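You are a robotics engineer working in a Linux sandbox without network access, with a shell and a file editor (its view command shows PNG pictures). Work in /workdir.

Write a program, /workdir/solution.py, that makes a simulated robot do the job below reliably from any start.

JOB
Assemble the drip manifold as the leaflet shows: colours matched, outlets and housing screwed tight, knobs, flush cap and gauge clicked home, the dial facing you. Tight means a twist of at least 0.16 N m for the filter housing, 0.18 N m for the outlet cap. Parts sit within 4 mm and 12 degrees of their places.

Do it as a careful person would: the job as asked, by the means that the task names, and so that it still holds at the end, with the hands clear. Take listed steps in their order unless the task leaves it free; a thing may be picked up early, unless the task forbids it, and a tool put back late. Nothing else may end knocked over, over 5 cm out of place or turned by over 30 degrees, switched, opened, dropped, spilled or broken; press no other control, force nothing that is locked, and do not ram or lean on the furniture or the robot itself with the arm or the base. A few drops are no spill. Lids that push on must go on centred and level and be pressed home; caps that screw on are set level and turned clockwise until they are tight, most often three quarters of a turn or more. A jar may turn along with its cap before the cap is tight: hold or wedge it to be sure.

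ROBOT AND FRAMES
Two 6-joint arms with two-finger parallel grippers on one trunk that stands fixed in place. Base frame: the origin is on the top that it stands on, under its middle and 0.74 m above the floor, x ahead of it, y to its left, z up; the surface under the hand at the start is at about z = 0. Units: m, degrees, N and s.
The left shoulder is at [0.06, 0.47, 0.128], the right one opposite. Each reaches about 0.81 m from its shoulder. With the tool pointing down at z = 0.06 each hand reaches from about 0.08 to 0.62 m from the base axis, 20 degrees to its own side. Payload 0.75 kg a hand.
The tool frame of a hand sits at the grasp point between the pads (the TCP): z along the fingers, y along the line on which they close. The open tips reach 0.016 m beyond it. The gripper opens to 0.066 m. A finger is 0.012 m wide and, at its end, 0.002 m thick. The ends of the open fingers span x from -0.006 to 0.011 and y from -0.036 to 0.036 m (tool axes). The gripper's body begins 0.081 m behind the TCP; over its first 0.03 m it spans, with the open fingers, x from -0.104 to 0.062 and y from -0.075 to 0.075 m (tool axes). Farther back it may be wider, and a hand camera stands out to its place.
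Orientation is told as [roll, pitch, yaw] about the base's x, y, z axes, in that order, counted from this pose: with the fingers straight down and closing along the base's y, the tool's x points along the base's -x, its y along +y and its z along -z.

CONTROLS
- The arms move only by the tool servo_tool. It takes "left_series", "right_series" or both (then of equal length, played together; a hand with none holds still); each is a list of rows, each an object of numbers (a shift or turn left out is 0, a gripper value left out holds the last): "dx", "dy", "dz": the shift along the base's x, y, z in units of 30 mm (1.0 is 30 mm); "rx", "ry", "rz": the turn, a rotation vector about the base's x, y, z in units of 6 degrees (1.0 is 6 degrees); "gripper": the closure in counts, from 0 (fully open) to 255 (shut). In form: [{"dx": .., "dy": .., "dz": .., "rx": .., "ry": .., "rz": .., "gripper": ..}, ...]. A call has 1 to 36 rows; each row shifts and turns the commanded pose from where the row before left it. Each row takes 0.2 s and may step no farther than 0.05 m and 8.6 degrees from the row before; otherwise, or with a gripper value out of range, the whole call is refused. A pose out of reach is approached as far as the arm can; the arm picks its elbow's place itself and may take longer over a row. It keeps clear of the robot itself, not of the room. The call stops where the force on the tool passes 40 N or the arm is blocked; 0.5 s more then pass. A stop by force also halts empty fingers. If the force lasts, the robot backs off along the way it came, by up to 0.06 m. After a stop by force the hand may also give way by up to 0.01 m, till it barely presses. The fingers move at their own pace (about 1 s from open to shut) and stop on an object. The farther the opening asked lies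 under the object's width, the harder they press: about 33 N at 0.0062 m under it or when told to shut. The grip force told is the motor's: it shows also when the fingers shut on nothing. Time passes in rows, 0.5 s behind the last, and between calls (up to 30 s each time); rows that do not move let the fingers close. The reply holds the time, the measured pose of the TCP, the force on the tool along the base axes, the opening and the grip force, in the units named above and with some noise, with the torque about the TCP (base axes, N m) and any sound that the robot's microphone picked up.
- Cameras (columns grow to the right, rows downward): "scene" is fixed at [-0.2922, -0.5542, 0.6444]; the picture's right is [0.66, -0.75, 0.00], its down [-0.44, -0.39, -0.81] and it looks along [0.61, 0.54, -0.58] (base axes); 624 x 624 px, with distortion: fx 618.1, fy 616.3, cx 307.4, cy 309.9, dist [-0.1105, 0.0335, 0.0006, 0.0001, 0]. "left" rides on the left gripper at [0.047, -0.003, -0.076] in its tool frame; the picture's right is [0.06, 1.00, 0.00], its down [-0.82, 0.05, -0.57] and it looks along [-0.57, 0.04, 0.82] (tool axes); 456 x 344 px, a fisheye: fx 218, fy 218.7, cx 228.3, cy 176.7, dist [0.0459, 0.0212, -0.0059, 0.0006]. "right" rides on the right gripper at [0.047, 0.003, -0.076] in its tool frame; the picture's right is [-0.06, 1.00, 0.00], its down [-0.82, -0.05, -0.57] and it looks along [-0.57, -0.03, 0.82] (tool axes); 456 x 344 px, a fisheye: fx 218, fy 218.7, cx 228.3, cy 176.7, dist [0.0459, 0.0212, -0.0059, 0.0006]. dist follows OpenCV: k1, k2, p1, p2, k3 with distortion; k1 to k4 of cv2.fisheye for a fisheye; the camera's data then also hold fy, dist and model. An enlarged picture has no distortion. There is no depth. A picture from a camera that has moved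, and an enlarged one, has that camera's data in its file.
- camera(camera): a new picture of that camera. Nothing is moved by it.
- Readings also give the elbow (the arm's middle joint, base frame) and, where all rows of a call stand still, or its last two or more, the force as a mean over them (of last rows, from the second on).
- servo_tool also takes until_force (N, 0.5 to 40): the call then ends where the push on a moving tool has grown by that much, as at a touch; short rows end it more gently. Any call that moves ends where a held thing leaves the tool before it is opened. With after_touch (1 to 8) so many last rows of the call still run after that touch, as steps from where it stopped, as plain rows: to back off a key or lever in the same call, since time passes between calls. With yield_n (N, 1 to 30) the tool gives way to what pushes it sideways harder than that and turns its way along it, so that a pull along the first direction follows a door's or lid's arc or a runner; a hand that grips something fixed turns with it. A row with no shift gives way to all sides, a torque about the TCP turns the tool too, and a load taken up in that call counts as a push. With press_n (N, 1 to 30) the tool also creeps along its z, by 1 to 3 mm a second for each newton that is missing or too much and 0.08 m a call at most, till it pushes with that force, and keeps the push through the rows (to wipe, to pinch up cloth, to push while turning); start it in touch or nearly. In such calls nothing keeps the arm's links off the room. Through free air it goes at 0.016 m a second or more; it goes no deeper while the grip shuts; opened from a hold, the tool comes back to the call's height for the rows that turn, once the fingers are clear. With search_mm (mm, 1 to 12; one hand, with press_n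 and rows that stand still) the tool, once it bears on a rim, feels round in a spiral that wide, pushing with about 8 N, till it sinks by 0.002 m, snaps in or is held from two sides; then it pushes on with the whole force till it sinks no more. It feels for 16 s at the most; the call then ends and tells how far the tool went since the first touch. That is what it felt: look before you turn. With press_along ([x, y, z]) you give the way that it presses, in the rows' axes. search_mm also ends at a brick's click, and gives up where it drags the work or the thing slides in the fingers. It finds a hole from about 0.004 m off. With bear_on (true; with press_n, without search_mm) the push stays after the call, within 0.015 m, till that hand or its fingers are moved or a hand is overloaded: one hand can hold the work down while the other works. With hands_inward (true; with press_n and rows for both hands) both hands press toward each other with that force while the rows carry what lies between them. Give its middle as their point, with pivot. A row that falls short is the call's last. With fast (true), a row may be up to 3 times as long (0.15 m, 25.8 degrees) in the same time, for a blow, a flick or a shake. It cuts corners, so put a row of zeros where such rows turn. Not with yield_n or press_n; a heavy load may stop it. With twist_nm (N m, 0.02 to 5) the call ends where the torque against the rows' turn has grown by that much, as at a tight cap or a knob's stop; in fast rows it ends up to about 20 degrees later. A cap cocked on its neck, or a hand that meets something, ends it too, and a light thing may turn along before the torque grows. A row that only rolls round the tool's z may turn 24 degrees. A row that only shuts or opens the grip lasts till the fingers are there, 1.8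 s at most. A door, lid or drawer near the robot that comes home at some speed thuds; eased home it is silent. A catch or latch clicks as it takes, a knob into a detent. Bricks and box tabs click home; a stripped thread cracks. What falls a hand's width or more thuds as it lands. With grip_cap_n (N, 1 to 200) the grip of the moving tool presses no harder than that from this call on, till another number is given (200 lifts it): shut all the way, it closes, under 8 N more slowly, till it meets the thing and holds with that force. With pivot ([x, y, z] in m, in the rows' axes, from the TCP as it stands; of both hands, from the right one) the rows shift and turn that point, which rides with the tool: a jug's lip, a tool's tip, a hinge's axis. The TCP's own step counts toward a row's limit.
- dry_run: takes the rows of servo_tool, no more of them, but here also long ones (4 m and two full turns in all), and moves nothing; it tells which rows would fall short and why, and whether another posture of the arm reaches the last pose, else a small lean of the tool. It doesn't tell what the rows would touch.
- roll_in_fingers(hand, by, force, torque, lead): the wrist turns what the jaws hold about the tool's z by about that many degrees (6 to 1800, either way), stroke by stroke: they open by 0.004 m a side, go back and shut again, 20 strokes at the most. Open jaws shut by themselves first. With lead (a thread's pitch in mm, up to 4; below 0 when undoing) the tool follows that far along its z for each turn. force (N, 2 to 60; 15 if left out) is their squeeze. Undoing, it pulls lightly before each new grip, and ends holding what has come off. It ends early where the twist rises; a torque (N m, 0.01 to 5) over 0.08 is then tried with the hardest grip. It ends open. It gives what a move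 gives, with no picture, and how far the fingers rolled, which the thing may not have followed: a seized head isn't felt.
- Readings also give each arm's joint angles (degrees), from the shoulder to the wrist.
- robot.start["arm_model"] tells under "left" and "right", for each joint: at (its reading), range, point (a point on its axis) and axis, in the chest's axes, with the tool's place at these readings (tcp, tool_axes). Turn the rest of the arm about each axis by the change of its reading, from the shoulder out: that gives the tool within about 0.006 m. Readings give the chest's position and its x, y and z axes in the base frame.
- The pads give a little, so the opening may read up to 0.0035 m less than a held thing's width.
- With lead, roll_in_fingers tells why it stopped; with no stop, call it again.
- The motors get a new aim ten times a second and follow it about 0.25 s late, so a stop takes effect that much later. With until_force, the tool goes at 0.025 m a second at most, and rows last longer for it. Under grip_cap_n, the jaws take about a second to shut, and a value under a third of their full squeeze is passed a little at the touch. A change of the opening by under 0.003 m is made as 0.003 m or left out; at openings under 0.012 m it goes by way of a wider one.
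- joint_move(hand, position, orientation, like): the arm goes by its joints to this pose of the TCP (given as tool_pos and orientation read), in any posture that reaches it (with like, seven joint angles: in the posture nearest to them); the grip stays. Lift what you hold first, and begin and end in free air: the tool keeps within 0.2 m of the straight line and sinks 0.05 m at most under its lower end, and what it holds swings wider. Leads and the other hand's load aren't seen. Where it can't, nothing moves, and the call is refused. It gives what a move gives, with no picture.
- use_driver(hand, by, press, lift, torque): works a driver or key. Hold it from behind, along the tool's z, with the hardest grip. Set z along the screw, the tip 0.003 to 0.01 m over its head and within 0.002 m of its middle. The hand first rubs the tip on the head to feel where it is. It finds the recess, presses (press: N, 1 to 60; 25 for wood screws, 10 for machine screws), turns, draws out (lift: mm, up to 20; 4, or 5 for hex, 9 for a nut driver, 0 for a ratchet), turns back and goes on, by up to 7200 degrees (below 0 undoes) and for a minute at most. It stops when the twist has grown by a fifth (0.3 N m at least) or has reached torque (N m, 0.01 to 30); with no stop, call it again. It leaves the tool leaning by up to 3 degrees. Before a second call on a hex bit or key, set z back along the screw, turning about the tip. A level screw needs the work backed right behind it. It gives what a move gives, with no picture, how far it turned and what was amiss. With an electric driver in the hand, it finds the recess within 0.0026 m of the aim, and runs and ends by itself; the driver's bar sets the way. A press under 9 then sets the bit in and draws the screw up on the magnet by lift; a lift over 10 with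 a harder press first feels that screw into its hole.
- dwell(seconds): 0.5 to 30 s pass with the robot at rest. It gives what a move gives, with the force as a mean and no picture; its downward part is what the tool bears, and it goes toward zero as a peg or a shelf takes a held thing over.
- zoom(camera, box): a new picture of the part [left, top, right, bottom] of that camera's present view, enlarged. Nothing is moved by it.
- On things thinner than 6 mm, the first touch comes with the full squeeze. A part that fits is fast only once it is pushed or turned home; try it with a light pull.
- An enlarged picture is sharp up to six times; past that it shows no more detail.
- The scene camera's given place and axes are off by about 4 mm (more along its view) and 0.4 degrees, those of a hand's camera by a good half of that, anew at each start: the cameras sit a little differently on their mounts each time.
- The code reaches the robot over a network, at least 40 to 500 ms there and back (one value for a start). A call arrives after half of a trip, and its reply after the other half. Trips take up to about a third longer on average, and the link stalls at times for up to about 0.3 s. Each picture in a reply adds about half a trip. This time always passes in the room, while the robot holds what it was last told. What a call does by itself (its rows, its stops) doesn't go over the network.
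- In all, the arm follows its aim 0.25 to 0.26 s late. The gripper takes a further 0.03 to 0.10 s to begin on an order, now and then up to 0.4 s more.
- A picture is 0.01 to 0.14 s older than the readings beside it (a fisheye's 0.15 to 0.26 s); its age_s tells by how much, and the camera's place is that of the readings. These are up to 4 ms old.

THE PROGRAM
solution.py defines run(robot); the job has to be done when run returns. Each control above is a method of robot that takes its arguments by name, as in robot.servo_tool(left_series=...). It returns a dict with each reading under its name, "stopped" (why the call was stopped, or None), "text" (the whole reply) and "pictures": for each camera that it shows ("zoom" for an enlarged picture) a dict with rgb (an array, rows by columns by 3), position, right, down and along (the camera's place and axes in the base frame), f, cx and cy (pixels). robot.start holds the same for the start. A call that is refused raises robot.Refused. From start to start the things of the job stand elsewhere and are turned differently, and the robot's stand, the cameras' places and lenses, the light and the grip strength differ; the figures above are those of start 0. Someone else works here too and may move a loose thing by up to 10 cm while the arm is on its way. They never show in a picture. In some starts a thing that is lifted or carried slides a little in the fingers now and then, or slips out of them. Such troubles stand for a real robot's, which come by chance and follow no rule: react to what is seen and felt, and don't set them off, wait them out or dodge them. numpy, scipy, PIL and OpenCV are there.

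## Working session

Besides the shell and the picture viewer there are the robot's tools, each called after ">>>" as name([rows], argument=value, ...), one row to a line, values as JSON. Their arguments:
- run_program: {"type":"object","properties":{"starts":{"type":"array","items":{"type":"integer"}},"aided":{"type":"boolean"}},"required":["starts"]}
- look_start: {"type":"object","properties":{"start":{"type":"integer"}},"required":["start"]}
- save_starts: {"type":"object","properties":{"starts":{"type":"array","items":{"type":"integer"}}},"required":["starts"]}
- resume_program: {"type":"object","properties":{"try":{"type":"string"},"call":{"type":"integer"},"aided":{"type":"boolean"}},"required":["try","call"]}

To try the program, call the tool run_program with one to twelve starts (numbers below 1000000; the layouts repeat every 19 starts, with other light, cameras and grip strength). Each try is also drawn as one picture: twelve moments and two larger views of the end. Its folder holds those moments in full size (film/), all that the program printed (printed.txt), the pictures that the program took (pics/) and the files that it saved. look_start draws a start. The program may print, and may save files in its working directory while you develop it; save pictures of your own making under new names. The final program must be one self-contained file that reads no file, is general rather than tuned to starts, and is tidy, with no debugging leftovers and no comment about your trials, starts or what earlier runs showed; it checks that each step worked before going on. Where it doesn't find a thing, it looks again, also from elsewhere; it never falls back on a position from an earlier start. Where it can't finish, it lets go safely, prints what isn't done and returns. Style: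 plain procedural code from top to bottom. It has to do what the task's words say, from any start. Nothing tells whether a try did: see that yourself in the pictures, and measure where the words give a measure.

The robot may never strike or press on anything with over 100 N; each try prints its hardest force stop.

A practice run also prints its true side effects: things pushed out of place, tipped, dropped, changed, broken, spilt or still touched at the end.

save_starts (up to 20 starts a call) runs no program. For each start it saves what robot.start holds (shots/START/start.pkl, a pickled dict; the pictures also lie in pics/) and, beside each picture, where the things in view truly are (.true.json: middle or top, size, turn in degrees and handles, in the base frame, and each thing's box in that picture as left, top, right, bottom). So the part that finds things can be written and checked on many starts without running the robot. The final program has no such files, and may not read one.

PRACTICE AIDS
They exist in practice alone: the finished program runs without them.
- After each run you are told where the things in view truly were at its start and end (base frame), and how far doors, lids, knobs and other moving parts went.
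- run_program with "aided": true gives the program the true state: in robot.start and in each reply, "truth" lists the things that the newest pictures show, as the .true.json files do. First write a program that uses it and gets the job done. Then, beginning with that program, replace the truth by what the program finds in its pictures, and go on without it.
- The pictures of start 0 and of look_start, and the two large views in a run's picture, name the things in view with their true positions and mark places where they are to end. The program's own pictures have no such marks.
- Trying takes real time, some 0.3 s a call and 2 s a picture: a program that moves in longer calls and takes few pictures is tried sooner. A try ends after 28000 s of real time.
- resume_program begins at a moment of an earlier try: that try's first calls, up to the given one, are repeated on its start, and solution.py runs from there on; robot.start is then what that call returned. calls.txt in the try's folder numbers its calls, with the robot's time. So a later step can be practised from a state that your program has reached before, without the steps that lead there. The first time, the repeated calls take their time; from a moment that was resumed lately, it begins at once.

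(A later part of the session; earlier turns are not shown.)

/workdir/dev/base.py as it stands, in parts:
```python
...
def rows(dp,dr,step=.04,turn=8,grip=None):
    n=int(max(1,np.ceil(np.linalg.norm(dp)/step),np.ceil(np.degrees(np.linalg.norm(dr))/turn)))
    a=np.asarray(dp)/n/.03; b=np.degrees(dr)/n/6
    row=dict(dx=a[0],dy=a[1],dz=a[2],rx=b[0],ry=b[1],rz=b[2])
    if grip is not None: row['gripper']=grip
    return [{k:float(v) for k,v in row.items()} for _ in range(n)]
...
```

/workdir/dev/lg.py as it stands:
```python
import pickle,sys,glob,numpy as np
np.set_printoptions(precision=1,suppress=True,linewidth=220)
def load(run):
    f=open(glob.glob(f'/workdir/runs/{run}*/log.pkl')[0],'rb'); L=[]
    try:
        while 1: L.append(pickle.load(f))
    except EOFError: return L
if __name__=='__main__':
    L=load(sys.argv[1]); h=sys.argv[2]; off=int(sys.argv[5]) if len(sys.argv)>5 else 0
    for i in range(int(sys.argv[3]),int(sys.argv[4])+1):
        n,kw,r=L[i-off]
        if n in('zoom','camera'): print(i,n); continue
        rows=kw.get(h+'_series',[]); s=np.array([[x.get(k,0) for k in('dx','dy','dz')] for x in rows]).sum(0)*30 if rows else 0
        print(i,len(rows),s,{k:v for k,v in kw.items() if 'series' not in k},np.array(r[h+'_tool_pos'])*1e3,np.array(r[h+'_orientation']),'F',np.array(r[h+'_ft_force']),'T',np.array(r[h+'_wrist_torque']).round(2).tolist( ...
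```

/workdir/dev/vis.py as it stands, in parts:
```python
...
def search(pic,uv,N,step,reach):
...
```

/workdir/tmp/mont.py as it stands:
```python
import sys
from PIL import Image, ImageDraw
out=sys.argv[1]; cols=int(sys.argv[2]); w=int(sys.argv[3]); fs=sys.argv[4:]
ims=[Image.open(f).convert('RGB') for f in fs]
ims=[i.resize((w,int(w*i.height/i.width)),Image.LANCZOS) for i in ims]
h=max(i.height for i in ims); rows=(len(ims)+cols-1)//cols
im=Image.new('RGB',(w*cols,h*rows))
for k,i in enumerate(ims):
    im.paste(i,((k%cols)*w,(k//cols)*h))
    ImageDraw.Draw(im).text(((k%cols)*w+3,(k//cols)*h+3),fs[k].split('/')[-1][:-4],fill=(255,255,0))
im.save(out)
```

```bash
cd /workdir; sed -n 42,186p runs/041_start76/dev.txt | grep -v "things\|board " | cut -c1-190; ls runs/041_start76/ov | grep knob | head -60 | tr '\n' ' '
```

```text
#83 CHECKPOINT STEP 1 knob t 229 cpu 20
#83 TAKE None knob right [ 0.12 -0.31 -0.  ] cost 3.11 tilts 7.50 7.50 room 7.47 t 165.90
#87 look 0.43 likeness 0.94 1.00
#87 miss [  2.05   0.66 -56.49] [ 0.58 -0.19 -0.05]
#89 look 0.51 likeness 0.94 1.00
#89 miss [ 2.63  2.95 -1.86] [ 0.69  0.11 -0.33]
#91 look 0.50 likeness 0.93 1.00
#91 miss [-0.06  0.21 -0.9 ] [0.1  0.02 0.12]
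#92 shut t 184.90 F [0.22 1.08 5.15] T [-0.07  0.06 -0.05] open 24.90 33.30
#94 slid? 0.37 [0.59 0.4  0.3  0.12 0.2 ] [47. 38. 28. 11. 21.]
#94 in hand [ 5.8   1.53 -4.58  0.45 -9.42  0.01] match 0.59 47
#95 CHECKPOINT over knob t 258 cpu 23
#98 in hand [ 5.77  1.4  -5.25  0.44 -9.43  0.01] match 0.74 31
#98 line up [ 1.46 -3.06  6.59]
#99 line up [-1.65  1.    3.19]
#100 line up [ 0.94 -1.21  6.46]
#102 in hand [ 5.8   1.34 -5.33  0.44 -9.43  0.01] match 0.80 33
#102 line up [-0.31  0.55  4.62]
#103 dip [-1.52  0.38  8.08] aim 6.00 t 206.50 F [-12.  -15.    3.4] T [ 0.12 -0.17  0.04] open 24.90 33.00
#104 dip [-1.52  0.58  7.88] aim 2.00 t 207.60 F [-1.3 -3.2 10. ] T [-0.28  0.04  0.09] open 24.90 33.60
#105 scribbled [-2.1   0.77  6.88] t 215.10 F [-2.9 -4.5  9.9] T [ 0.09 -0.13 -0.03] open 24.90 32.50
#106 scribbled [-2.2   0.43  6.88] t 222.40 F [ 7.9  6.9 14.6] T [-0.39  0.22  0.11] open 24.90 33.10
#107 scribbled [-2.31  0.33  6.99] t 229.70 F [-5.  -6.5  9.8] T [0.14 0.03 0.  ] open 24.90 33.10
#109 risen t 232.20 F [-0.9 -0.3 -6.6] T [ 0.29 -0.33 -0.05] open 24.90 33.00
#113 in hand [ 5.13  1.31 -4.73  0.44 -9.44  0.01] match 0.72 33
#113 line up [-0.01 -2.03  6.22]
#114 line up [-1.77  0.65  1.72]
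#115 line up [0.46 1.61 8.03]
#117 in hand [ 5.2   1.35 -4.59  0.44 -9.45  0.01] match 0.72 33
#117 line up [-0.18 -1.38  5.27]
#118 dip [-1.49 -0.17  7.02] aim 6.27 t 247.70 F [2.9 2.6 6.6] T [-0.23  0.24  0.08] open 24.90 33.50
#119 dip [-1.6  -0.27  6.72] aim 2.27 t 248.80 F [1.9 3.5 8. ] T [-0.16  0.03  0.02] open 24.90 33.20
#120 scribbled [-1.92 -0.    6.35] t 256.20 F [-3.2 -4.3  7.8] T [ 0.12  0.04 -0.01] open 24.60 32.70
#121 scribbled [-2.03  0.09  6.37] t 263.50 F [ 8.1  8.1 11.9] T [-0.18  0.3   0.13] open 24.60 33.40
#122 scribbled [-2.22 -0.1   6.24] t 270.90 F [ 7.5  8.6 10.5] T [-0.18  0.31  0.08] open 24.60 33.80
#123    reply: stopped in row 3 (right hand): the force on the tool passed its limit at 40 N (the readings are from after the stop); the commanded pose is now the measured one | heard None [
#123 searched [-1.6   0.67  6.17] t 280.50 F [ 0.39  0.31 12.12] T [-0.13  0.02  0.03] open 24.60 32.90
#124 dip [-1.71  0.61  6.27] aim 2.17 t 281.70 F [-3.9 -4.5  2.4] T [ 0.18 -0.29 -0.06] open 24.60 33.70
#126 risen t 284.00 F [-1.4 -0.9 -6.2] T [ 0.25 -0.35 -0.08] open 24.60 33.30
#130 in hand [ 4.74  1.25 -4.45  0.44 -9.45  0.01] match 0.67 31
#130 line up [ 0.45 -0.2   6.61]
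#131 dip [-2.17 -0.16  6.86] aim 7.61 t 290.10 F [-6.9 -7.6  1.9] T [-0.13 -0.04  0.01] open 24.60 33.00
#132 dip [-1.89 -0.15  5.89] aim 3.61 t 291.30 F [-3.5 -5.6  5.4] T [-0.09  0.02  0.04] open 24.60 32.90
#133 dip [-1.91  0.05  5.71] aim -0.39 t 292.50 F [-10.4 -14.9   6.3] T [ 0.17 -0.28 -0.01] open 24.60 32.80
#134 scribbled [-2.04  0.24  5.73] t 299.80 F [-3.8 -5.4  8.4] T [ 0.06 -0.18  0.02] open 24.60 33.00
#135 scribbled [-2.11  0.    5.68] t 307.20 F [-5.  -6.4  7.6] T [ 0.31 -0.08 -0.11] open 24.60 33.30
#136 scribbled [-2.12  0.17  5.61] t 314.50 F [14.5 16.  16.4] T [-0.31  0.29  0.13] open 24.60 32.50
#137    reply: stopped in row 3 (right hand): the force on the tool passed its limit at 40 N (the readings are from after the stop); the commanded pose is now the measured one | heard None [
#137 searched [-1.51  0.72  5.72] t 323.30 F [-0.06 -1.26 12.21] T [-0.09 -0.01  0.03] open 24.60 33.20
#138 dip [-1.61  0.62  5.82] aim 1.72 t 324.40 F [-6.6 -7.7  0.1] T [ 0.26 -0.29 -0.08] open 24.60 32.30
#140 risen t 326.70 F [-2.  -4.3 -6.6] T [ 0.32 -0.24 -0.06] open 24.60 33.20
#141 TROUBLE the knob would not go in
#141 CHECKPOINT trouble t 451 cpu 24
#145 in hand [ 4.26  1.11 -3.73  0.43 -9.48  0.01] match 0.50 35
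#147 down [0.18 0.94 4.92] t 339.10 F [ 0.5  0.  13.1] T [-0.35  0.06  0.02] open 24.60 32.90
#152 TAKE None knob right [ 0.29 -0.39 -0.  ] cost 3.47 tilts 7.50 7.50 room 7.47 t 345.60
#155 look 0.00 likeness 0.00 1.00
#155 TROUBLE what was taken for the knob does not look like it
#155 CHECKPOINT trouble t 483 cpu 26
#157 TAKE None knob right [ 0.32 -0.39 -0.  ] cost 5.29 tilts 0.00 0.00 room 7.15 t 356.10
#159 gone knob [ 0.29 -0.39 -0.  ]
#160 look 0.29 likeness 0.09 1.00
#160 TROUBLE what was taken for the knob does not look like it
#160 CHECKPOINT trouble t 499 cpu 31
#162 TAKE None knob right [ 0.34 -0.39 -0.  ] cost 8.51 tilts 22.50 22.50 room 7.99 t 368.00
#165 look 0.47 likeness 0.93 1.00
#165 miss [ -2.43   1.21 -54.95] [ 0.68 -0.6   0.17]
#167 look 0.56 likeness 0.94 1.00
#167 miss [ 3.98  1.88 -1.76] [-0.17 -0.39 -0.07]
#169 look 0.55 likeness 0.94 1.00
#169 miss [ 0.25 -0.1  -0.3 ] [ 0.29 -0.09 -0.11]
#170 shut t 384.00 F [2.74 1.11 5.41] T [0.   0.28 0.02] open 24.90 33.20
#172 in hand [ 0.1   0.51 -1.91 -0.    0.07 -0.  ] match 0.48 26
#174 CHECKPOINT over knob t 533 cpu 36
#177 in hand [ 0.38  0.63 -3.04  0.    0.06 -0.  ] match 0.59 26
#177 line up [ 1.13 -1.42  7.12]
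#178 line up [-0.09 -2.46  4.45]
#179 line up [0.06 0.77 4.93]
#180 dip [0.3  1.01 9.24] aim 6.00 t 407.00 F [ 2.1  3.3 11.4] T [-0.42  0.24 -0.12] open 24.90 32.80
#181 scribbled [ 0.11 -0.61  2.27] t 414.40 F [-3.3 -8.  -1.4] T [ 0.31 -0.09  0.04] open 24.90 33.30
#181 sunk [ 0.11 -0.61  2.27] t 414.40 F [-3.3 -8.  -1.4] T [ 0.31 -0.09  0.04] open 24.90 33.30
#182 pressed 20  t 417.60 F [-4.96 -8.48 19.05] T [-0.52  0.34 -0.05] open 24.40 32.80
#183 pressed 26  t 420.80 F [-6.34 -9.97 28.28] T [-0.6   0.11 -0.17] open 24.10 33.40
#184    reply: stopped in row 4 (right hand): the force on the tool passed its limit at 47 N (the readings are from after the stop); the commanded pose is now the measured one | heard None [
#184 pressed 30  t 422.10 F [ -7.62 -10.89  30.74] T [ 0.29 -0.22  0.08] open 24.10 32.50
#187 check 0.27 22 [ 0.3  -0.26 15.84  0.18  0.2   0.  ]
#193 pressed 20  t 438.20 F [-6.86 -9.39 21.7 ] T [-0.63  0.4  -0.08] open 3.50 0.00
#194 pressed 26  t 441.40 F [-11.3  -14.82  30.01] T [-0.72  0.5  -0.08] open 3.50 0.10
#195    reply: stopped in row 3 (right hand): the force on the tool passed its limit at 49 N (the readings are from after the stop); the commanded pose is now the measured one | heard None [
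#195 pressed 30  t 442.60 F [-11.97 -16.94  32.17] T [ 0.32 -0.28  0.1 ] open 4.10 0.10
#198 TROUBLE the knob is not home
#198 CHECKPOINT trouble t 589 cpu 36
#200 TAKE None knob right [ 0.36 -0.04  0.06] cost 3.18 tilts 7.50 7.50 room 7.47 t 449.90
#203 miss [  0.25   1.63 -57.8 ] [-0.14  0.01 -0.32]
#205 miss [ 0.78  1.64 -1.05] [ 0.48 -0.07  0.43]
#206 shut t 465.10 F [-1.33 -2.64  3.22] T [ 0.16 -0.1   0.02] open 0.00 25.80
#206 TROUBLE the fingers did not get hold of the knob
#206 CHECKPOINT trouble t 607 cpu 39
#208 TAKE None knob right [ 0.36 -0.04  0.06] cost 3.25 tilts 7.50 7.50 room 7.47 t 468.70
#211 miss [ -0.52   1.37 -59.95] [ 0.16 -0.32 -0.44]
#213 miss [2.71 0.23 1.85] [ 0.45 -0.3   0.32]
#215 miss [ 0.45 -0.59 -1.05] [-0.23  0.35 -0.11]
#216 shut t 482.60 F [-0.5  -1.55  3.65] T [-0.28  0.02 -0.03] open 0.00 23.20
#216 TROUBLE the fingers did not get hold of the knob
#216 CHECKPOINT trouble t 626 cpu 42
#218 TAKE None knob right [ 0.21 -0.1  -0.  ] cost 3.36 tilts 7.50 7.50 room 7.47 t 486.10
#221 look 0.58 likeness 0.94 1.00
#221 miss [  0.76   1.61 -62.54] [-0.18 -0.04 -0.27]
#223 look 0.55 likeness 0.94 1.00
#223 miss [ 0.79  1.34 -0.33] [-0.06  0.41 -0.15]
#225 shut t 500.30 F [-2.85 -5.87 -1.61] T [ 0.32 -0.2   0.1 ] open 24.90 32.80
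#227 in hand [ 3.36  0.73  1.66 -0.11  0.66  0.21] match 0.60 55
#228 CHECKPOINT over knob t 650 cpu 46
#231 in hand [ 3.82  0.85  1.07 -0.11  0.66  0.21] match 0.57 43
#231 line up [ 0.42 -1.62  7.39]
#232 line up [ 0.14 -0.43  5.09]
#233 dip [-1.23 -0.76  6.9 ] aim 6.09 t 513.40 F [4.8 4.3 6. ] T [-0.24  0.26  0.03] open 24.90 33.40
#234 dip [-1.32 -0.85  2.36] aim 2.09 t 514.50 F [-1.9 -3.3  1.9] T [-0.11  0.07 -0.03] open 24.90 33.20
#234 sunk [-1.32 -0.85  2.36] t 514.50 F [-1.9 -3.3  1.9] T [-0.11  0.07 -0.03] open 24.90 33.20
#235 pressed 20  t 517.70 F [ 1.12  0.69 20.7 ] T [-0.53  0.35  0.  ] open 24.60 33.10
#236    reply: None | heard snap []
#236 pressed 26 snap t 520.80 F [-1.07 -3.31 27.05] T [-0.59  0.46  0.  ] open 24.40 32.90
#239 check 0.55 63 [-0.03  0.21 -0.19 -0.12 -0.04 -0.  ]
#240 CHECKPOINT STEP 2 knob t 677 cpu 46
0059_hover_knob.jpg 0060_look_knob.jpg 0062_look_knob.jpg 0064_look_knob.jpg 0067_hand_knob.jpg 0071_hand_knob.jpg 0075_hand_knob.jpg 0082_check_knob.jpg 0086_hover_knob.jpg 0087_look_knob.jpg 0089_look_knob.jpg 0091_look_knob.jpg 0094_hand_knob.jpg 0098_hand_knob.jpg 0102_hand_knob.jpg 0113_hand_knob.jpg 0117_hand_knob.jpg 0130_hand_knob.jpg 0145_hand_knob.jpg 0154_hover_knob.jpg 0155_look_knob.jpg 0159_hover_knob.jpg 0160_look_knob.jpg 0164_hover_knob.jpg 0165_look_knob.jpg 0167_look_knob.jpg 0169_look_knob.jpg 0172_hand_knob.jpg 0177_hand_knob.jpg 0187_check_knob.jpg 0202_hover_knob.jpg 0210_hover_knob.jpg 0220_hover_knob.jpg 0221_look_knob.jpg 0223_look_knob.jpg 0227_hand_knob.jpg 0231_hand_knob.jpg 0239_check_knob.jpg 0242_hover_knob.jpg 0243_look_knob.jpg 0245_look_knob.jpg 0247_look_knob.jpg 0250_hand_knob.jpg 0254_hand_knob.jpg 0261_check_knob.jpg 0264_hover_knob.jpg 0265_look_knob.jpg 0267_look_knob.jpg 0270_hand_knob.jpg 0274_hand_knob.jpg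 0285_hand_knob.jpg 0298_check_knob.jpg 0303_hover_knob.jpg 0313_check_knob.jpg 0318_hover_knob.jpg 0328_hover_knob.jpg 
```

```bash
cd /workdir; awk '/STEP 3 knob/{p=1} p' runs/041_start80/dev.txt | grep -v "things" | head -60 | cut -c1-190;  ls runs/041_start80/ov | grep knob | head -60 | tr '\n' ' '
```

```text
#181 CHECKPOINT STEP 3 knob t 421 cpu 31
#183 board right match 0.87 124 surprise 0.52 move [-0.94  0.21  0.19] [0.04 0.01 0.04]
#185 board right match 0.96 201 surprise 0.16 move [-0.01 -0.09 -0.09] [-0.01  0.01  0.01]
#187 board right match 0.97 422 surprise 0.68 move [0.29 0.51 0.14] [ 0.04 -0.05 -0.03]
#189 board right match 0.95 355 surprise 0.45 move [-0.27 -0.26 -0.09] [-0.01  0.03 -0.  ]
#191 board right match 0.98 327 surprise 0.51 move [-0.3   0.23 -0.06] [0.02 0.05 0.02]
#193 board right match 0.89 322 surprise 0.27 move [-0.04 -0.19 -0.13] [-0.01  0.01 -0.03]
#195 board right match 0.97 267 surprise 0.68 move [-0.49 -0.16 -0.26] [-0.02  0.07  0.03]
#197 board right match 0.92 245 surprise 0.50 move [-0.3   0.06 -0.22] [0.   0.04 0.02]
#199 board right match 0.00 0 surprise 0.00 move [0. 0. 0.] [0. 0. 0.]
#201 board right match 0.00 0 surprise 0.00 move [0. 0. 0.] [0. 0. 0.]
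#203 board right match 0.00 0 surprise 0.00 move [0. 0. 0.] [0. 0. 0.]
#206 board left match 0.84 228 surprise 0.70 move [-0.08  0.12 -0.67] [ 0.05  0.06 -0.04]
#209 board right match 0.94 62 surprise 0.62 move [0.47 0.26 0.57] [ 0.06 -0.03 -0.02]
#212 board left match 0.90 227 surprise 0.53 move [-0.38 -0.23 -0.16] [-0.03  0.06  0.01]
#214 board left match 0.90 153 surprise 0.23 move [-0.   -0.15 -0.02] [ 0.   -0.   -0.03]
#216 board left match 0.92 289 surprise 0.38 move [-0.29 -0.13 -0.01] [-0.02  0.01 -0.03]
#219 board right match 1.00 10 surprise 0.01 move [-0.01  0.01  0.  ] [0. 0. 0.]
#222 board left match 0.92 364 surprise 0.45 move [-0.17 -0.3  -0.09] [ 0.    0.01 -0.06]
#225 board right match 1.00 10 surprise 0.23 move [0.1  0.19 0.18] [ 0.03 -0.02  0.01]
#228 board left match 0.90 206 surprise 0.37 move [-0.13 -0.2  -0.17] [-0.02  0.04 -0.03]
#231 board right match 0.83 49 surprise 0.53 move [0.01 0.52 0.53] [ 0.04 -0.03  0.03]
#234 board left match 0.71 82 surprise 0.59 move [-0.52 -0.05 -0.23] [ 0.01  0.05 -0.04]
#237 board right match 0.94 153 surprise 0.25 move [0.15 0.14 0.19] [ 0.01 -0.03  0.01]
#240 board left match 0.91 79 surprise 0.34 move [ 0.24 -0.36  0.21] [-0.03 -0.03 -0.02]
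#242 board left match 1.00 33 surprise 0.60 move [-0.42 -0.55 -0.16] [-0.01  0.02 -0.08]
#244 board left match 0.68 54 surprise 0.55 move [-0.34 -0.4   0.41] [-0.06  0.03 -0.03]
#246 board left match 1.00 16 surprise 0.27 move [-0.28 -0.03 -0.25] [ 0.02  0.02 -0.02]
#248 board left match 0.72 28 surprise 0.20 move [-0.13 -0.1  -0.21] [-0.    0.02 -0.02]
#250 board left match 0.68 34 surprise 0.13 move [-0.13 -0.05 -0.09] [ 0.    0.01 -0.01]
#252 board left match 0.00 0 surprise 0.00 move [0. 0. 0.] [0. 0. 0.]
#254 board left match 0.00 0 surprise 0.00 move [0. 0. 0.] [0. 0. 0.]
#256 board left match 0.00 0 surprise 0.00 move [0. 0. 0.] [0. 0. 0.]
#256 TROUBLE no knob is to be seen
#256 CHECKPOINT trouble t 572 cpu 41
#259 board right match 0.89 192 surprise 0.22 move [-0.2   0.08  0.04] [0.01 0.01 0.02]
#261 board right match 0.98 273 surprise 0.26 move [-0.14  0.14  0.02] [0.01 0.02 0.02]
#263 board right match 0.94 386 surprise 0.27 move [0.15 0.11 0.02] [ 0.01 -0.02 -0.02]
#265 board right match 0.97 390 surprise 0.54 move [-0.39  0.03 -0.12] [0.   0.06 0.  ]
#267 board right match 0.94 365 surprise 0.35 move [ 0.11  0.02 -0.01] [ 0.   -0.01  0.05]
#269 board right match 0.00 0 surprise 0.00 move [0. 0. 0.] [0. 0. 0.]
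#271 board right match 0.89 357 surprise 0.24 move [ 0.02 -0.14 -0.09] [-0.03  0.01 -0.02]
#273 board right match 0.00 0 surprise 0.00 move [0. 0. 0.] [0. 0. 0.]
#275 board right match 0.00 0 surprise 0.00 move [0. 0. 0.] [0. 0. 0.]
#278 board left match 0.84 292 surprise 0.35 move [ 0.02  0.04 -0.16] [ 0.02  0.01 -0.04]
#281 board right match 0.95 248 surprise 0.45 move [ 0.24 -0.18 -0.04] [-0.03 -0.01  0.02]
#283 board right match 0.90 237 surprise 0.79 move [-0.44 -0.24 -0.28] [-0.02  0.06 -0.01]
#285 board right match 0.89 119 surprise 0.68 move [0.32 0.34 0.54] [ 0.06 -0.04  0.  ]
#288 board left match 0.89 209 surprise 0.13 move [0.08 0.06 0.05] [ 0.01 -0.01 -0.  ]
#290 board left match 0.91 333 surprise 0.26 move [ 0.01 -0.08  0.03] [-0.01 -0.    0.04]
#292 board left match 0.89 219 surprise 0.27 move [-0.02  0.02 -0.06] [-0.01  0.01  0.03]
#294 board left match 0.91 358 surprise 0.26 move [ 0.05 -0.11  0.06] [-0.   -0.02 -0.03]
#296 board left match 0.90 281 surprise 0.28 move [-0.09  0.15 -0.08] [0.   0.03 0.02]
#299 board right match 1.00 24 surprise 0.30 move [0.19 0.11 0.31] [ 0.03 -0.02 -0.01]
#301 board right match 0.90 90 surprise 0.31 move [ 0.19 -0.04  0.27] [-0.   -0.04 -0.01]
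#303 board right match 0.91 70 surprise 0.34 move [ 0.21 -0.01  0.22] [-0.   -0.04  0.  ]
#306 board left match 0.81 108 surprise 0.54 move [-0.34 -0.2  -0.18] [-0.01  0.04 -0.03]
#309 board right match 0.92 173 surprise 0.16 move [ 0.   -0.03  0.12] [-0.01 -0.02  0.01]
#312 board left match 0.92 140 surprise 0.22 move [ 0.14 -0.09  0.11] [ 0.01 -0.02 -0.02]
#314 board left match 0.90 46 surprise 0.32 move [-0.22 -0.19 -0.16] [-0.01  0.03 -0.03]
0059_hover_knob.jpg 0060_look_knob.jpg 0062_look_knob.jpg 0065_hand_knob.jpg 0069_hand_knob.jpg 0079_check_knob.jpg 0083_hover_knob.jpg 0084_look_knob.jpg 0086_look_knob.jpg 0088_look_knob.jpg 0091_hand_knob.jpg 0095_hand_knob.jpg 0104_check_knob.jpg 0119_hover_knob.jpg 0129_hover_knob.jpg 0137_hover_knob.jpg 0138_look_knob.jpg 0140_look_knob.jpg 0142_look_knob.jpg 0145_hand_knob.jpg 0149_hand_knob.jpg 0159_check_knob.jpg 0162_hover_knob.jpg 0163_look_knob.jpg 0165_look_knob.jpg 0168_hand_knob.jpg 0172_hand_knob.jpg 0180_check_knob.jpg 
```

```bash
cd /workdir; awk '/STEP 1 knob/{p=1} /STEP 2/{p=0} p' runs/041_start80/dev.txt | grep -v "things\|board " | head -60 | cut -c1-190; O=runs/041_start76/ov; python tmp/mont.py tmp/m.png 5 360 $O/{0089_look,0094_hand,0098_hand,0145_hand,0155_look,0164_hover,0165_look,0172_hand,0177_hand,0187_check,0202_hover,0265_look,0274_hand,0298_check,0303_hover}_knob.jpg;  O=runs/041_start80/ov; python tmp/mont.py tmp/a.png 4 400 $O/{0084_look,0088_look,0091_hand,0095_hand,0104_check,0119_hover,0129_hover,0159_check}_knob.jpg
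```

```text
#80 CHECKPOINT STEP 1 knob t 186 cpu 18
#80 TAKE None knob right [ 0.27 -0.23 -0.  ] cost 2.65 tilts 0.00 0.00 room 7.15 t 147.60
#84 look 0.46 likeness 0.93 1.00
#84 miss [  1.73   6.29 -52.18] [ 0.33 -0.28 -0.08]
#86 look 0.60 likeness 0.91 1.00
#86 miss [ 2.87  1.52 -6.29] [ 0.11 -0.03 -0.1 ]
#88 look 0.61 likeness 0.91 1.00
#88 miss [0.21 2.43 0.84] [-0.21  0.31 -0.12]
#89 shut t 164.70 F [-2.32 -3.67  7.79] T [ 0.3  -0.12 -0.03] open 24.80 32.70
#91 in hand [-1.05  0.76 -2.55 -0.06  0.27  0.12] match 0.56 50
#92 CHECKPOINT over knob t 214 cpu 20
#95 in hand [-0.66  0.8  -3.26 -0.05  0.27  0.12] match 0.59 41
#95 line up [-2.88 -0.42  9.59]
#96 line up [-0.23  0.55  4.7 ]
#97 dip [-0.79  0.22  5.4 ] aim 6.00 t 177.90 F [1.9 1.  4.7] T [-0.25  0.12 -0.04] open 24.80 33.20
#98 dip [-0.78 -0.21  1.02] aim 2.00 t 178.90 F [-11.7 -14.9  -0.5] T [ 0.3  -0.21  0.01] open 24.80 33.40
#98 sunk [-0.78 -0.21  1.02] t 178.90 F [-11.7 -14.9  -0.5] T [ 0.3  -0.21  0.01] open 24.80 33.40
#99 pressed 20  t 181.90 F [ 0.07  0.17 20.46] T [-0.32  0.37 -0.05] open 24.80 32.70
#100 pressed 26  t 185.00 F [-1.91 -3.42 25.  ] T [-0.22  0.25  0.02] open 22.00 33.00
#101 pressed 30  t 188.00 F [-0.94 -2.8  31.91] T [-0.53  0.57 -0.02] open 21.60 33.20
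#104 check 0.55 47 [-0.06  0.05  0.96 -0.04 -0.02 -0.  ]
#110 pressed 20  t 203.00 F [ 1.03  1.65 21.93] T [-0.22  0.4  -0.02] open 4.30 4.10
#111 pressed 26  t 206.00 F [-0.54 -0.58 29.38] T [-0.42  0.56 -0.03] open 5.00 5.80
#112 pressed 30  t 209.00 F [-1.21 -0.41 33.83] T [-0.46  0.58 -0.04] open 5.00 5.80
#115 TROUBLE the knob is not home
#115 CHECKPOINT trouble t 265 cpu 21
#117 TAKE None knob right [ 0.4  -0.05  0.05] cost 5.30 tilts 7.50 7.50 room 7.47 t 215.60
#120 miss [  3.58   1.   -57.03] [ 0.21 -0.61 -0.05]
#122 miss [-1.04 -3.01 -4.06] [ 0.13  0.32 -0.13]
#124 miss [0.56 0.94 2.01] [0.   0.   0.01]
#125 shut t 228.30 F [-3.86 -5.75  2.68] T [ 0.37 -0.14  0.04] open 6.80 33.40
#125 TROUBLE the fingers did not get hold of the knob
#125 CHECKPOINT trouble t 284 cpu 23
#127 TAKE None knob right [ 0.4  -0.05  0.05] cost 5.37 tilts 7.50 7.50 room 7.47 t 231.40
#130 miss [  4.51  -1.37 -57.18] [ 0.59 -0.76 -0.18]
#132 miss [-0.48  2.12 -2.2 ] [-0.15  0.29  0.25]
#133 shut t 242.50 F [-1.36 -2.71  3.37] T [ 0.43 -0.07  0.06] open 6.80 32.80
#133 TROUBLE the fingers did not get hold of the knob
#133 CHECKPOINT trouble t 302 cpu 26
#135 TAKE None knob right [ 0.28 -0.17 -0.  ] cost 4.24 tilts 0.00 0.00 room 7.15 t 245.40
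#138 look 0.44 likeness 0.94 1.00
#138 miss [  2.35   1.74 -57.14] [ 0.13 -0.02 -0.1 ]
#140 look 0.57 likeness 0.93 1.00
#140 miss [ 0.85  1.21 -2.87] [-0.05  0.1  -0.27]
#142 look 0.60 likeness 0.95 1.00
#142 miss [-0.2   0.55  1.69] [0.28 0.17 0.03]
#143 shut t 259.00 F [1.78 1.58 7.24] T [-0.33  0.14  0.06] open 24.50 32.60
#145 in hand [ 0.8   0.63 -3.09 -0.07  0.04 -0.35] match 0.43 39
#146 CHECKPOINT over knob t 332 cpu 28
#149 in hand [ 0.8   0.88 -3.05 -0.06  0.04 -0.35] match 0.57 34
#149 line up [-2.94  0.15  3.71]
#150 line up [0.28 1.31 4.8 ]
#151 line up [-0.91 -0.65  5.13]
#152 dip [-1.73 -1.04  8.11] aim 6.13 t 277.30 F [-5.1 -7.5  3.6] T [ 0.06  0.05 -0.04] open 24.50 33.50
#153 dip [-1.43 -1.25  7.71] aim 2.13 t 278.30 F [ 0.3 -0.6  8.2] T [-0.18  0.25 -0.02] open 24.50 33.30
#154 scribbled [-1.3  -1.58  0.42] t 285.50 F [4.9 3.2 5.8] T [-0.02 -0.09  0.05] open 24.50 32.90
#154 sunk [-1.3  -1.58  0.42] t 285.50 F [4.9 3.2 5.8] T [-0.02 -0.09  0.05] open 24.50 32.90
#155 pressed 20  t 288.60 F [ 4.38  3.26 20.23] T [-0.21  0.4  -0.02] open 24.50 32.90
#156    reply: None | heard snap []
#156 pressed 26 snap t 291.80 F [ 0.83 -1.47 26.74] T [-0.06  0.29  0.02] open 24.10 33.00
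```

View /workdir/tmp/m.png

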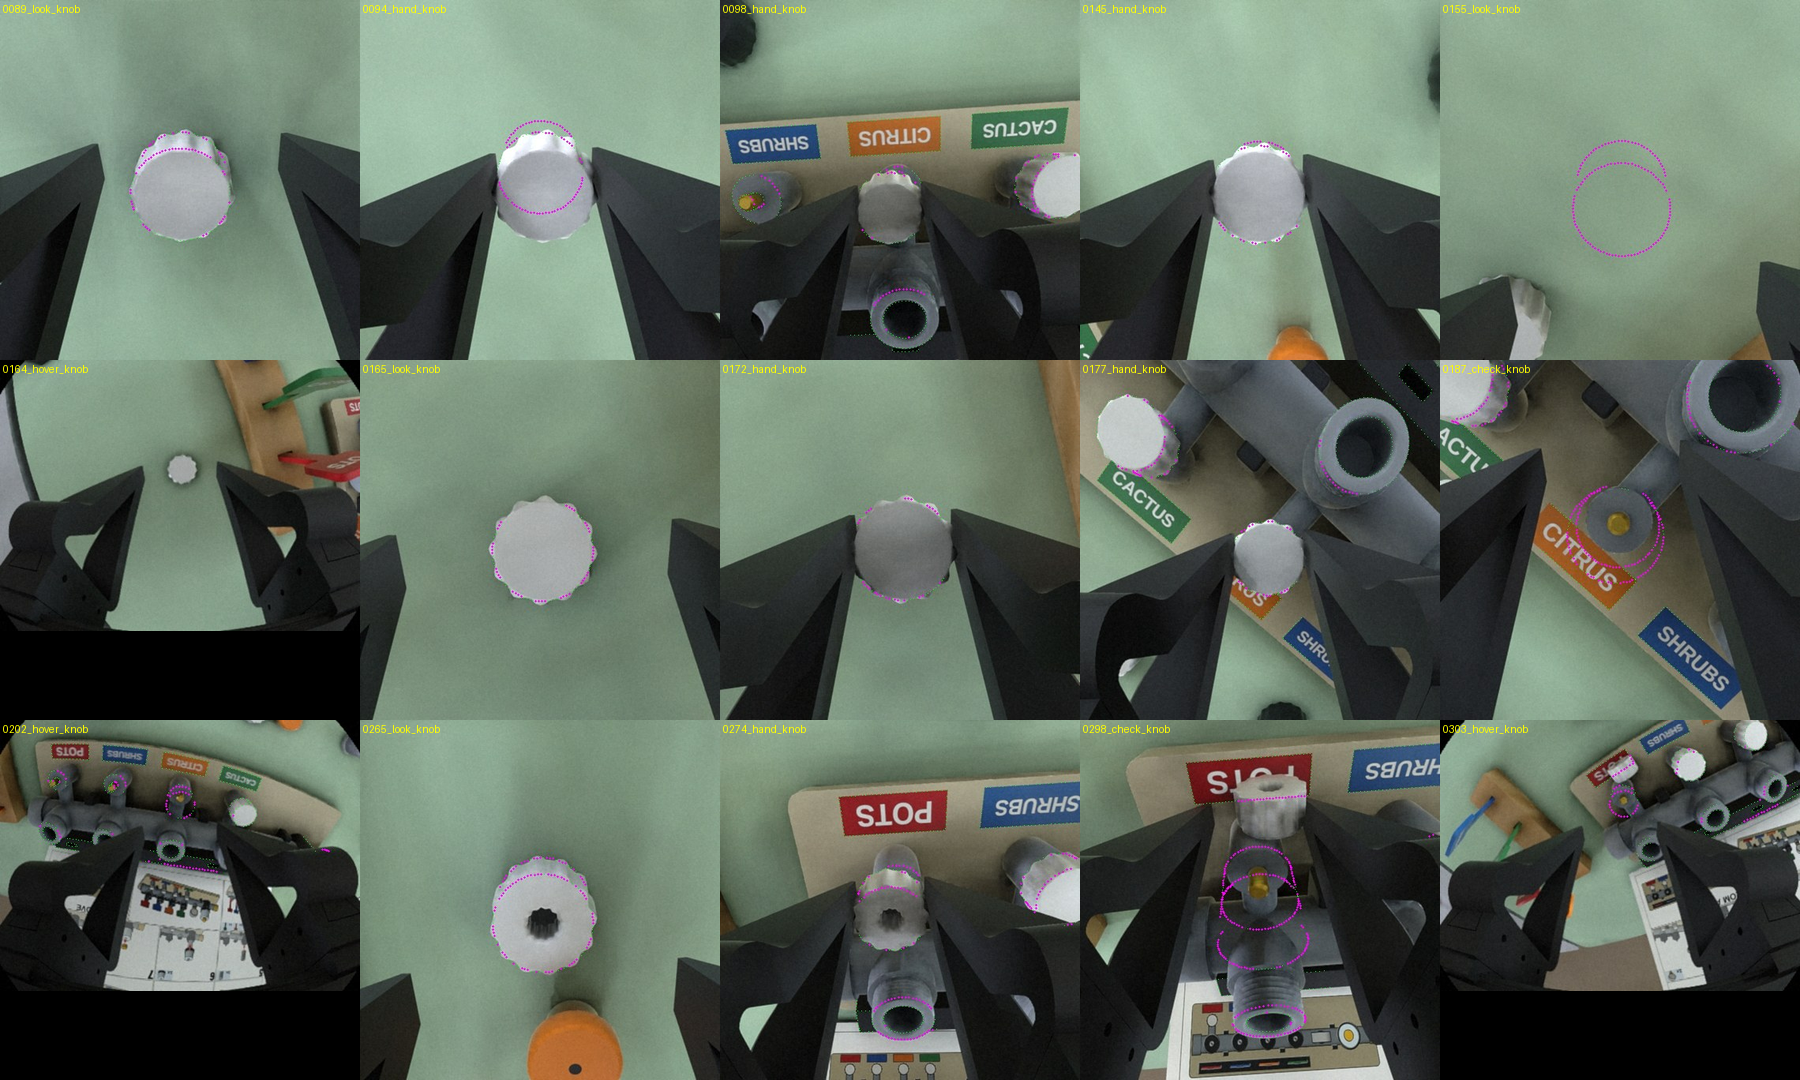

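View /workdir/tmp/a.png

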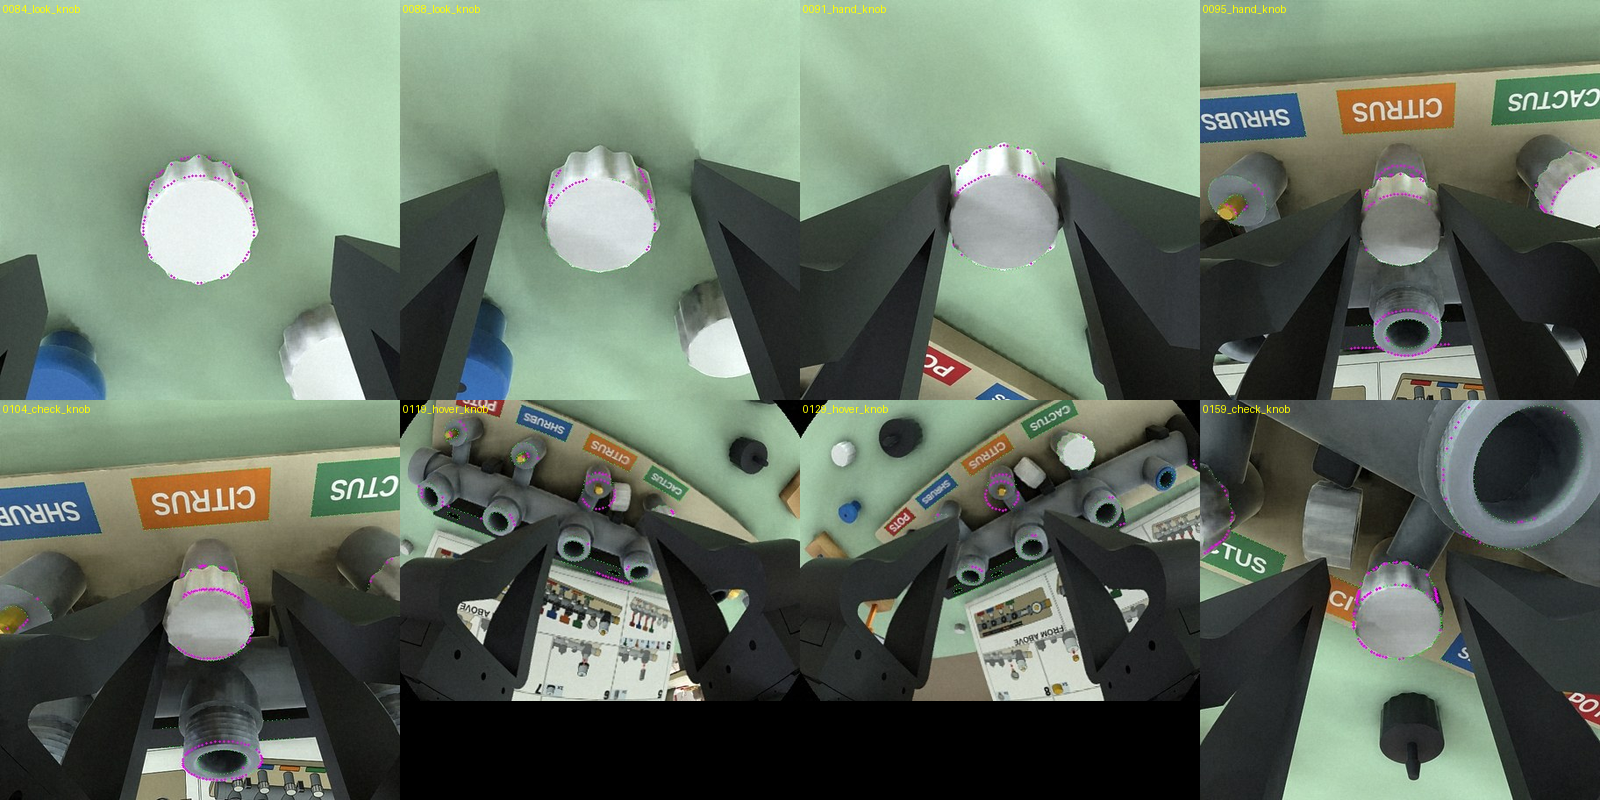

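```bash
cd /workdir; python dev/lg.py 041_start80 right 95 114 | cut -c1-230; echo; python dev/lg.py 041_start76 right 178 188 | cut -c1-230; echo;  python dev/lg.py 041_start80 right 151 158 | cut -c1-230
```

```text
95 zoom
96 11 [ 2.8  0.5 -5. ] {} [403.  -57.8  75.7] [-3.4 -1.4  1.9] F [2.1 1.6 4.8] T [-0.26, 0.22, 0.02] 0.0248  
97 3 [-0.5 -0.6 -7.6] {} [402.6 -58.1  67.4] [-3.6 -0.7  1.9] F [1.9 1.  4.7] T [-0.25, 0.12, -0.04] 0.0248  
98 2 [-0.3 -0.4 -4. ] {} [402.7 -58.4  63.1] [-4.1 -0.4  2.1] F [-11.7 -14.9  -0.5] T [0.3, -0.21, 0.01] 0.0248  
99 12 [0 0 0] {'press_n': 20, 'press_along': [0, 0, -1]} [403.2 -57.9  62.6] [-3.4 -1.   2.1] F [-0.2  0.4 24.3] T [-0.32, 0.37, -0.05] 0.0248  
100 12 [0 0 0] {'press_n': 26, 'press_along': [0, 0, -1]} [406.8 -58.7  46.4] [-3.1 -1.6  2.1] F [-4.2 -6.6 23.6] T [-0.22, 0.25, 0.02] 0.022  
101 12 [0 0 0] {'press_n': 30, 'press_along': [0, 0, -1]} [407.5 -58.5  43.8] [-2.8 -1.9  2.1] F [-2.2 -5.  35.3] T [-0.53, 0.57, -0.02] 0.0216  
102 1 [ 8.7  8.8 41.7] {} [407.6 -58.5  43.4] [-2.6 -2.   2.1] F [ 0.8 -2.2 13.6] T [-0.96, 0.46, 0.03] 0.0216  
103 1 [0 0 0] {} [409.7 -53.2  43.5] [-1.  -2.9  2.1] F [-6.7 -8.9  0.4] T [-0.35, 0.15, 0.0] 0.0367  
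104 zoom
105 6 [ 0.5  0.2 83.4] {} [411.5 -50.5 110.6] [-0.7 -3.4  1.4] F [ 0.2  0.4 -6.8] T [0.25, -0.21, -0.01] 0.0367  
106 1 [0 0 0] {} [412.1 -49.8 114.1] [-0.5 -3.5  1.4] F [-2.1 -1.5 -6.3] T [0.25, -0.21, 0.04] 0.0036  
107 10 [-11.3  -9.5 -57.3] {} [402.8 -60.   86.8] [-0.3 -3.7  1.6] F [ 7.9  7.9 15.8] T [-0.16, 0.39, 0.03] 0.0029  
108 11 [ 0.2  1.6 -4.2] {} [402.8 -57.2  75.5] [-1.4 -2.7  1.6] F [ 0.8 -0.4  3.4] T [-0.18, 0.0, 0.03] 0.0036  
109 3 [-0.5 -0.6 -8.2] {} [402.5 -57.5  71.5] [-1.4 -2.7  1.8] F [-0.4  1.1  9.7] T [-0.07, 0.17, 0.03] 0.0036  
110 12 [0 0 0] {'press_n': 20, 'press_along': [0, 0, -1]} [402.4 -57.1  71.5] [-0.9 -3.1  1.8] F [-1.  -2.3 22.5] T [-0.22, 0.4, -0.02] 0.0043  
111 12 [0 0 0] {'press_n': 26, 'press_along': [0, 0, -1]} [402.3 -56.9  71.5] [-0.6 -3.3  1.8] F [-0.6 -1.8 29.4] T [-0.42, 0.56, -0.03] 0.005  
112 12 [0 0 0] {'press_n': 30, 'press_along': [0, 0, -1]} [402.2 -56.9  71.5] [-0.3 -3.6  1.8] F [-2.  -0.4 34.7] T [-0.46, 0.58, -0.04] 0.005  
113 1 [ 5.6  9.8 43.3] {} [404.  -51.9  72.5] [ 0.9 -4.3  1.7] F [-4.7 -6.1 -1.7] T [-0.28, 0.11, 0.01] 0.0036  
114 6 [-2.1 -3.2 71.4] {} [405.3 -51.2 131.8] [ 0.7 -4.2  1.5] F [ 0.  -0.5 -6.4] T [0.22, -0.23, -0.02] 0.0036  

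178 9 [-1.2  1.4 -2.6] {} [350.8 -41.   77.5] [   1.7   24.4 -131. ] F [1.3 2.  6.2] T [-0.33, 0.27, -0.11] 0.0249  
179 10 [-0.   2.6  0.1] {} [350.8 -37.6  78. ] [   2.1   24.3 -131. ] F [2.  0.2 5.7] T [-0.36, 0.25, -0.08] 0.0249  
180 3 [-0.4 -0.7 -8.1] {} [351.  -37.3  73.3] [   2.2   24.3 -130.7] F [ 2.1  3.3 11.4] T [-0.42, 0.24, -0.12] 0.0249  
181 33 [ 0. -0. -0.] {} [351.  -38.7  66.3] [   2.2   23.6 -130.8] F [-3.3 -8.  -1.4] T [0.31, -0.09, 0.04] 0.0249  
182 12 [0 0 0] {'press_n': 20, 'press_along': [0, 0, -1]} [352.9 -36.7  63.2] [   2.3   25.3 -130.8] F [ -6.3 -11.2  22.8] T [-0.52, 0.34, -0.05] 0.0244  
183 12 [0 0 0] {'press_n': 26, 'press_along': [0, 0, -1]} [355.3 -34.   57.7] [   2.1   26.6 -130.9] F [ -6.9 -10.3  28.6] T [-0.6, 0.11, -0.17] 0.0241  
184 12 [0 0 0] {'press_n': 30, 'press_along': [0, 0, -1]} [355.3 -34.3  58.2] [   2.1   26.5 -131. ] F [-2.7 -5.7 -0.7] T [0.29, -0.22, 0.08] 0.0241 stopped in row 4 (right hand): the force on the to 
185 1 [ 6.  12.1 38.9] {} [360.7 -26.1  79.5] [   1.5   29.4 -131. ] F [ 0.9  1.4 -4.8] T [-0.29, 0.24, -0.07] 0.0241  
186 1 [0 0 0] {} [361.8 -25.6  81.7] [   1.6   29.8 -130.9] F [ 0.7  1.5 -5.1] T [-0.2, 0.18, -0.06] 0.0371  
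187 zoom
188 5 [-2.  -4.1 59.4] {} [361.1 -27.4 140. ] [   1.8   29.5 -131.3] F [ 0.4  0.3 -7.9] T [0.33, -0.23, 0.05] 0.0371  

151 11 [-0.3 -1.3 -0.4] {} [401.1 -58.6  76.7] [   3.4   -0.2 -148.2] F [2.9 2.1 4.8] T [-0.34, 0.17, 0.03] 0.0245  
152 3 [-0.5 -0.6 -7.9] {} [400.4 -58.9  70.7] [   3.4   -0.7 -148.2] F [-5.1 -7.5  3.6] T [0.06, 0.05, -0.04] 0.0245  
153 2 [-0.3 -0.3 -4. ] {} [400.7 -59.1  70.3] [   3.4   -0.7 -148.2] F [ 0.3 -0.6  8.2] T [-0.18, 0.25, -0.02] 0.0245  
154 33 [ 0.  0. -0.] {} [401.  -59.2  63.1] [   3.7   -1.5 -148.3] F [4.9 3.2 5.8] T [-0.02, -0.09, 0.05] 0.0245  
155 12 [0 0 0] {'press_n': 20, 'press_along': [0, 0, -1]} [401.6 -58.6  62. ] [   3.3   -0.2 -148.3] F [ 1.7 -0.2 23. ] T [-0.21, 0.4, -0.02] 0.0245  
156 12 [0 0 0] {'press_n': 26, 'press_along': [0, 0, -1]} [403.5 -58.3  54.9] [   3.1    0.8 -148.3] F [-2.  -5.2 30.1] T [-0.06, 0.29, 0.02] 0.0241  snap
157 1 [ 7.9  7.5 36.5] {} [403.6 -58.2  54.8] [   2.9    0.7 -148.3] F [-15.4 -20.8  -0.2] T [0.07, -0.21, 0.09] 0.0241  
158 1 [0 0 0] {} [404.9 -53.7  56.6] [   2.2    1.6 -148.3] F [ -9.  -11.8  -0.2] T [-0.35, 0.13, 0.02] 0.0371  
```

```bash
cd /workdir; cat dev/t32.py | head -20; python - <<'EOF'
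import re,glob,collections
# outcome of knob presses
C=collections.Counter(); rows=[]
for f in sorted(glob.glob('runs/03[6-9]_*/dev.txt')+glob.glob('runs/04*/dev.txt')):
    kind=None; cur=[]
    for l in open(f):
        if 'TAKE' in l: kind=re.search(r'TAKE \S+ (.*?) (left|right)',l).group(1); take=l; cur=[]; hand=None
        if 'in hand' in l: hand=l
        if ' pressed ' in l: cur.append(l)
        if ' check ' in l and cur:
            C[kind,len(cur),'snap' in cur[-1]]+=1
            if 'snap' not in cur[-1] or len(cur)==3: rows.append((f.split('/')[1],kind,take.split('tilts')[1][:12],hand and hand[:60].strip(),[re.sub(r' t .*F',' F',c.strip())[:95] for c in cur]))
            cur=[]
print(sorted(C.items()))
for r in rows:
    if 'snap' not in r[4][-1]: print(r[:4]); [print('     ',c) for c in r[4]]
EOF
```

```text
from off import *
import collections
def log(d):
    f=open(f'/workdir/runs/{d}/log.pkl','rb'); L=[]
    while True:
        try: L.append(pickle.load(f))
        except EOFError: return L
if __name__=='__main__':
  for d in sorted(glob.glob('/workdir/runs/03[23]_*')):
    d=d.split('/')[-1]; L=log(d); arms={h:new_arm(dict(L[0][2],pictures={h:dict(L[0][2]['pictures'][h],rgb=np.zeros((344,456,3)))}),h) for h in HANDS}
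    for n,(name,kw,r) in enumerate(L):
        ks=[k for k in r if 'reach' in k or 'short' in k]
        if ks:
            h='left' if 'left_series' in kw else 'right'
            print(d,n,h,len(kw.get(h+'_series',[])),[(k[:60],str(r[k])[:200]) for k in ks],np.round(r[h+'_tool_pos'],2),np.round(joints_for(arms[h],tool_reading(r,h))/DEG),np.round(r[h+'_joint angles']))
[(('flush cap', 1, True), 39), (('gauge', 1, True), 37), (('gauge', 2, True), 4), (('knob', 1, True), 68), (('knob', 2, True), 119), (('knob', 3, False), 5), (('knob', 3, True), 2)]
('039_start53', 'knob', ' 7.50 7.50 r', '#96 in hand [ 0.    0.87 -2.62 -0.22 -0.44  0.15] match 0.61')
      #100 pressed 20  F [ 5.47  7.95 21.91] T [-0.43  0.42 -0.02] open 25.00 33.10
      #101 pressed 26  F [ 3.56  4.42 26.5 ] T [-0.43  0.37  0.03] open 24.40 33.10
      #102 pressed 30  F [ 5.19  6.4  34.04] T [-0.68  0.49 -0.12] open 21.50 33.70
('041_start76', 'knob', ' 22.50 22.50', '#177 in hand [ 0.38  0.63 -3.04  0.    0.06 -0.  ] match 0.5')
      #182 pressed 20  F [-4.96 -8.48 19.05] T [-0.52  0.34 -0.05] open 24.40 32.80
      #183 pressed 26  F [-6.34 -9.97 28.28] T [-0.6   0.11 -0.17] open 24.10 33.40
      #184 pressed 30  F [ -7.62 -10.89  30.74] T [ 0.29 -0.22  0.08] open 24.10 32.50
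('041_start76', 'knob', ' 0.00 0.00 r', '#285 in hand [-0.28  0.65 -1.75  0.1  -0.45  0.18] match 0.5')
      #293 pressed 20  F [-2.32 -0.44 15.96] T [-0.5   0.53  0.03] open 24.40 33.20
      #294 pressed 26  F [-6.08 -3.87 30.01] T [-0.69  0.53  0.03] open 24.40 32.90
      #295 pressed 30  F [-6.28 -4.28 34.68] T [-0.92  0.69 -0.01] open 24.40 33.10
('041_start76', 'knob', ' 7.50 7.50 r', None)
      #308 pressed 20  F [-2.26 -1.35 22.26] T [-0.56  0.48 -0.26] open 21.50 33.00
      #309 pressed 26  F [-7.49 -6.88 28.  ] T [-0.77  0.6  -0.31] open 21.50 33.60
      #310 pressed 30  F [-10.62 -10.2   33.92] T [-0.8   0.58 -0.17] open 21.50 32.20
('041_start80', 'knob', ' 0.00 0.00 r', '#95 in hand [-0.66  0.8  -3.26 -0.05  0.27  0.12] match 0.59')
      #99 pressed 20  F [ 0.07  0.17 20.46] T [-0.32  0.37 -0.05] open 24.80 32.70
      #100 pressed 26  F [-1.91 -3.42 25.  ] T [-0.22  0.25  0.02] open 22.00 33.00
      #101 pressed 30  F [-0.94 -2.8  31.91] T [-0.53  0.57 -0.02] open 21.60 33.20
```

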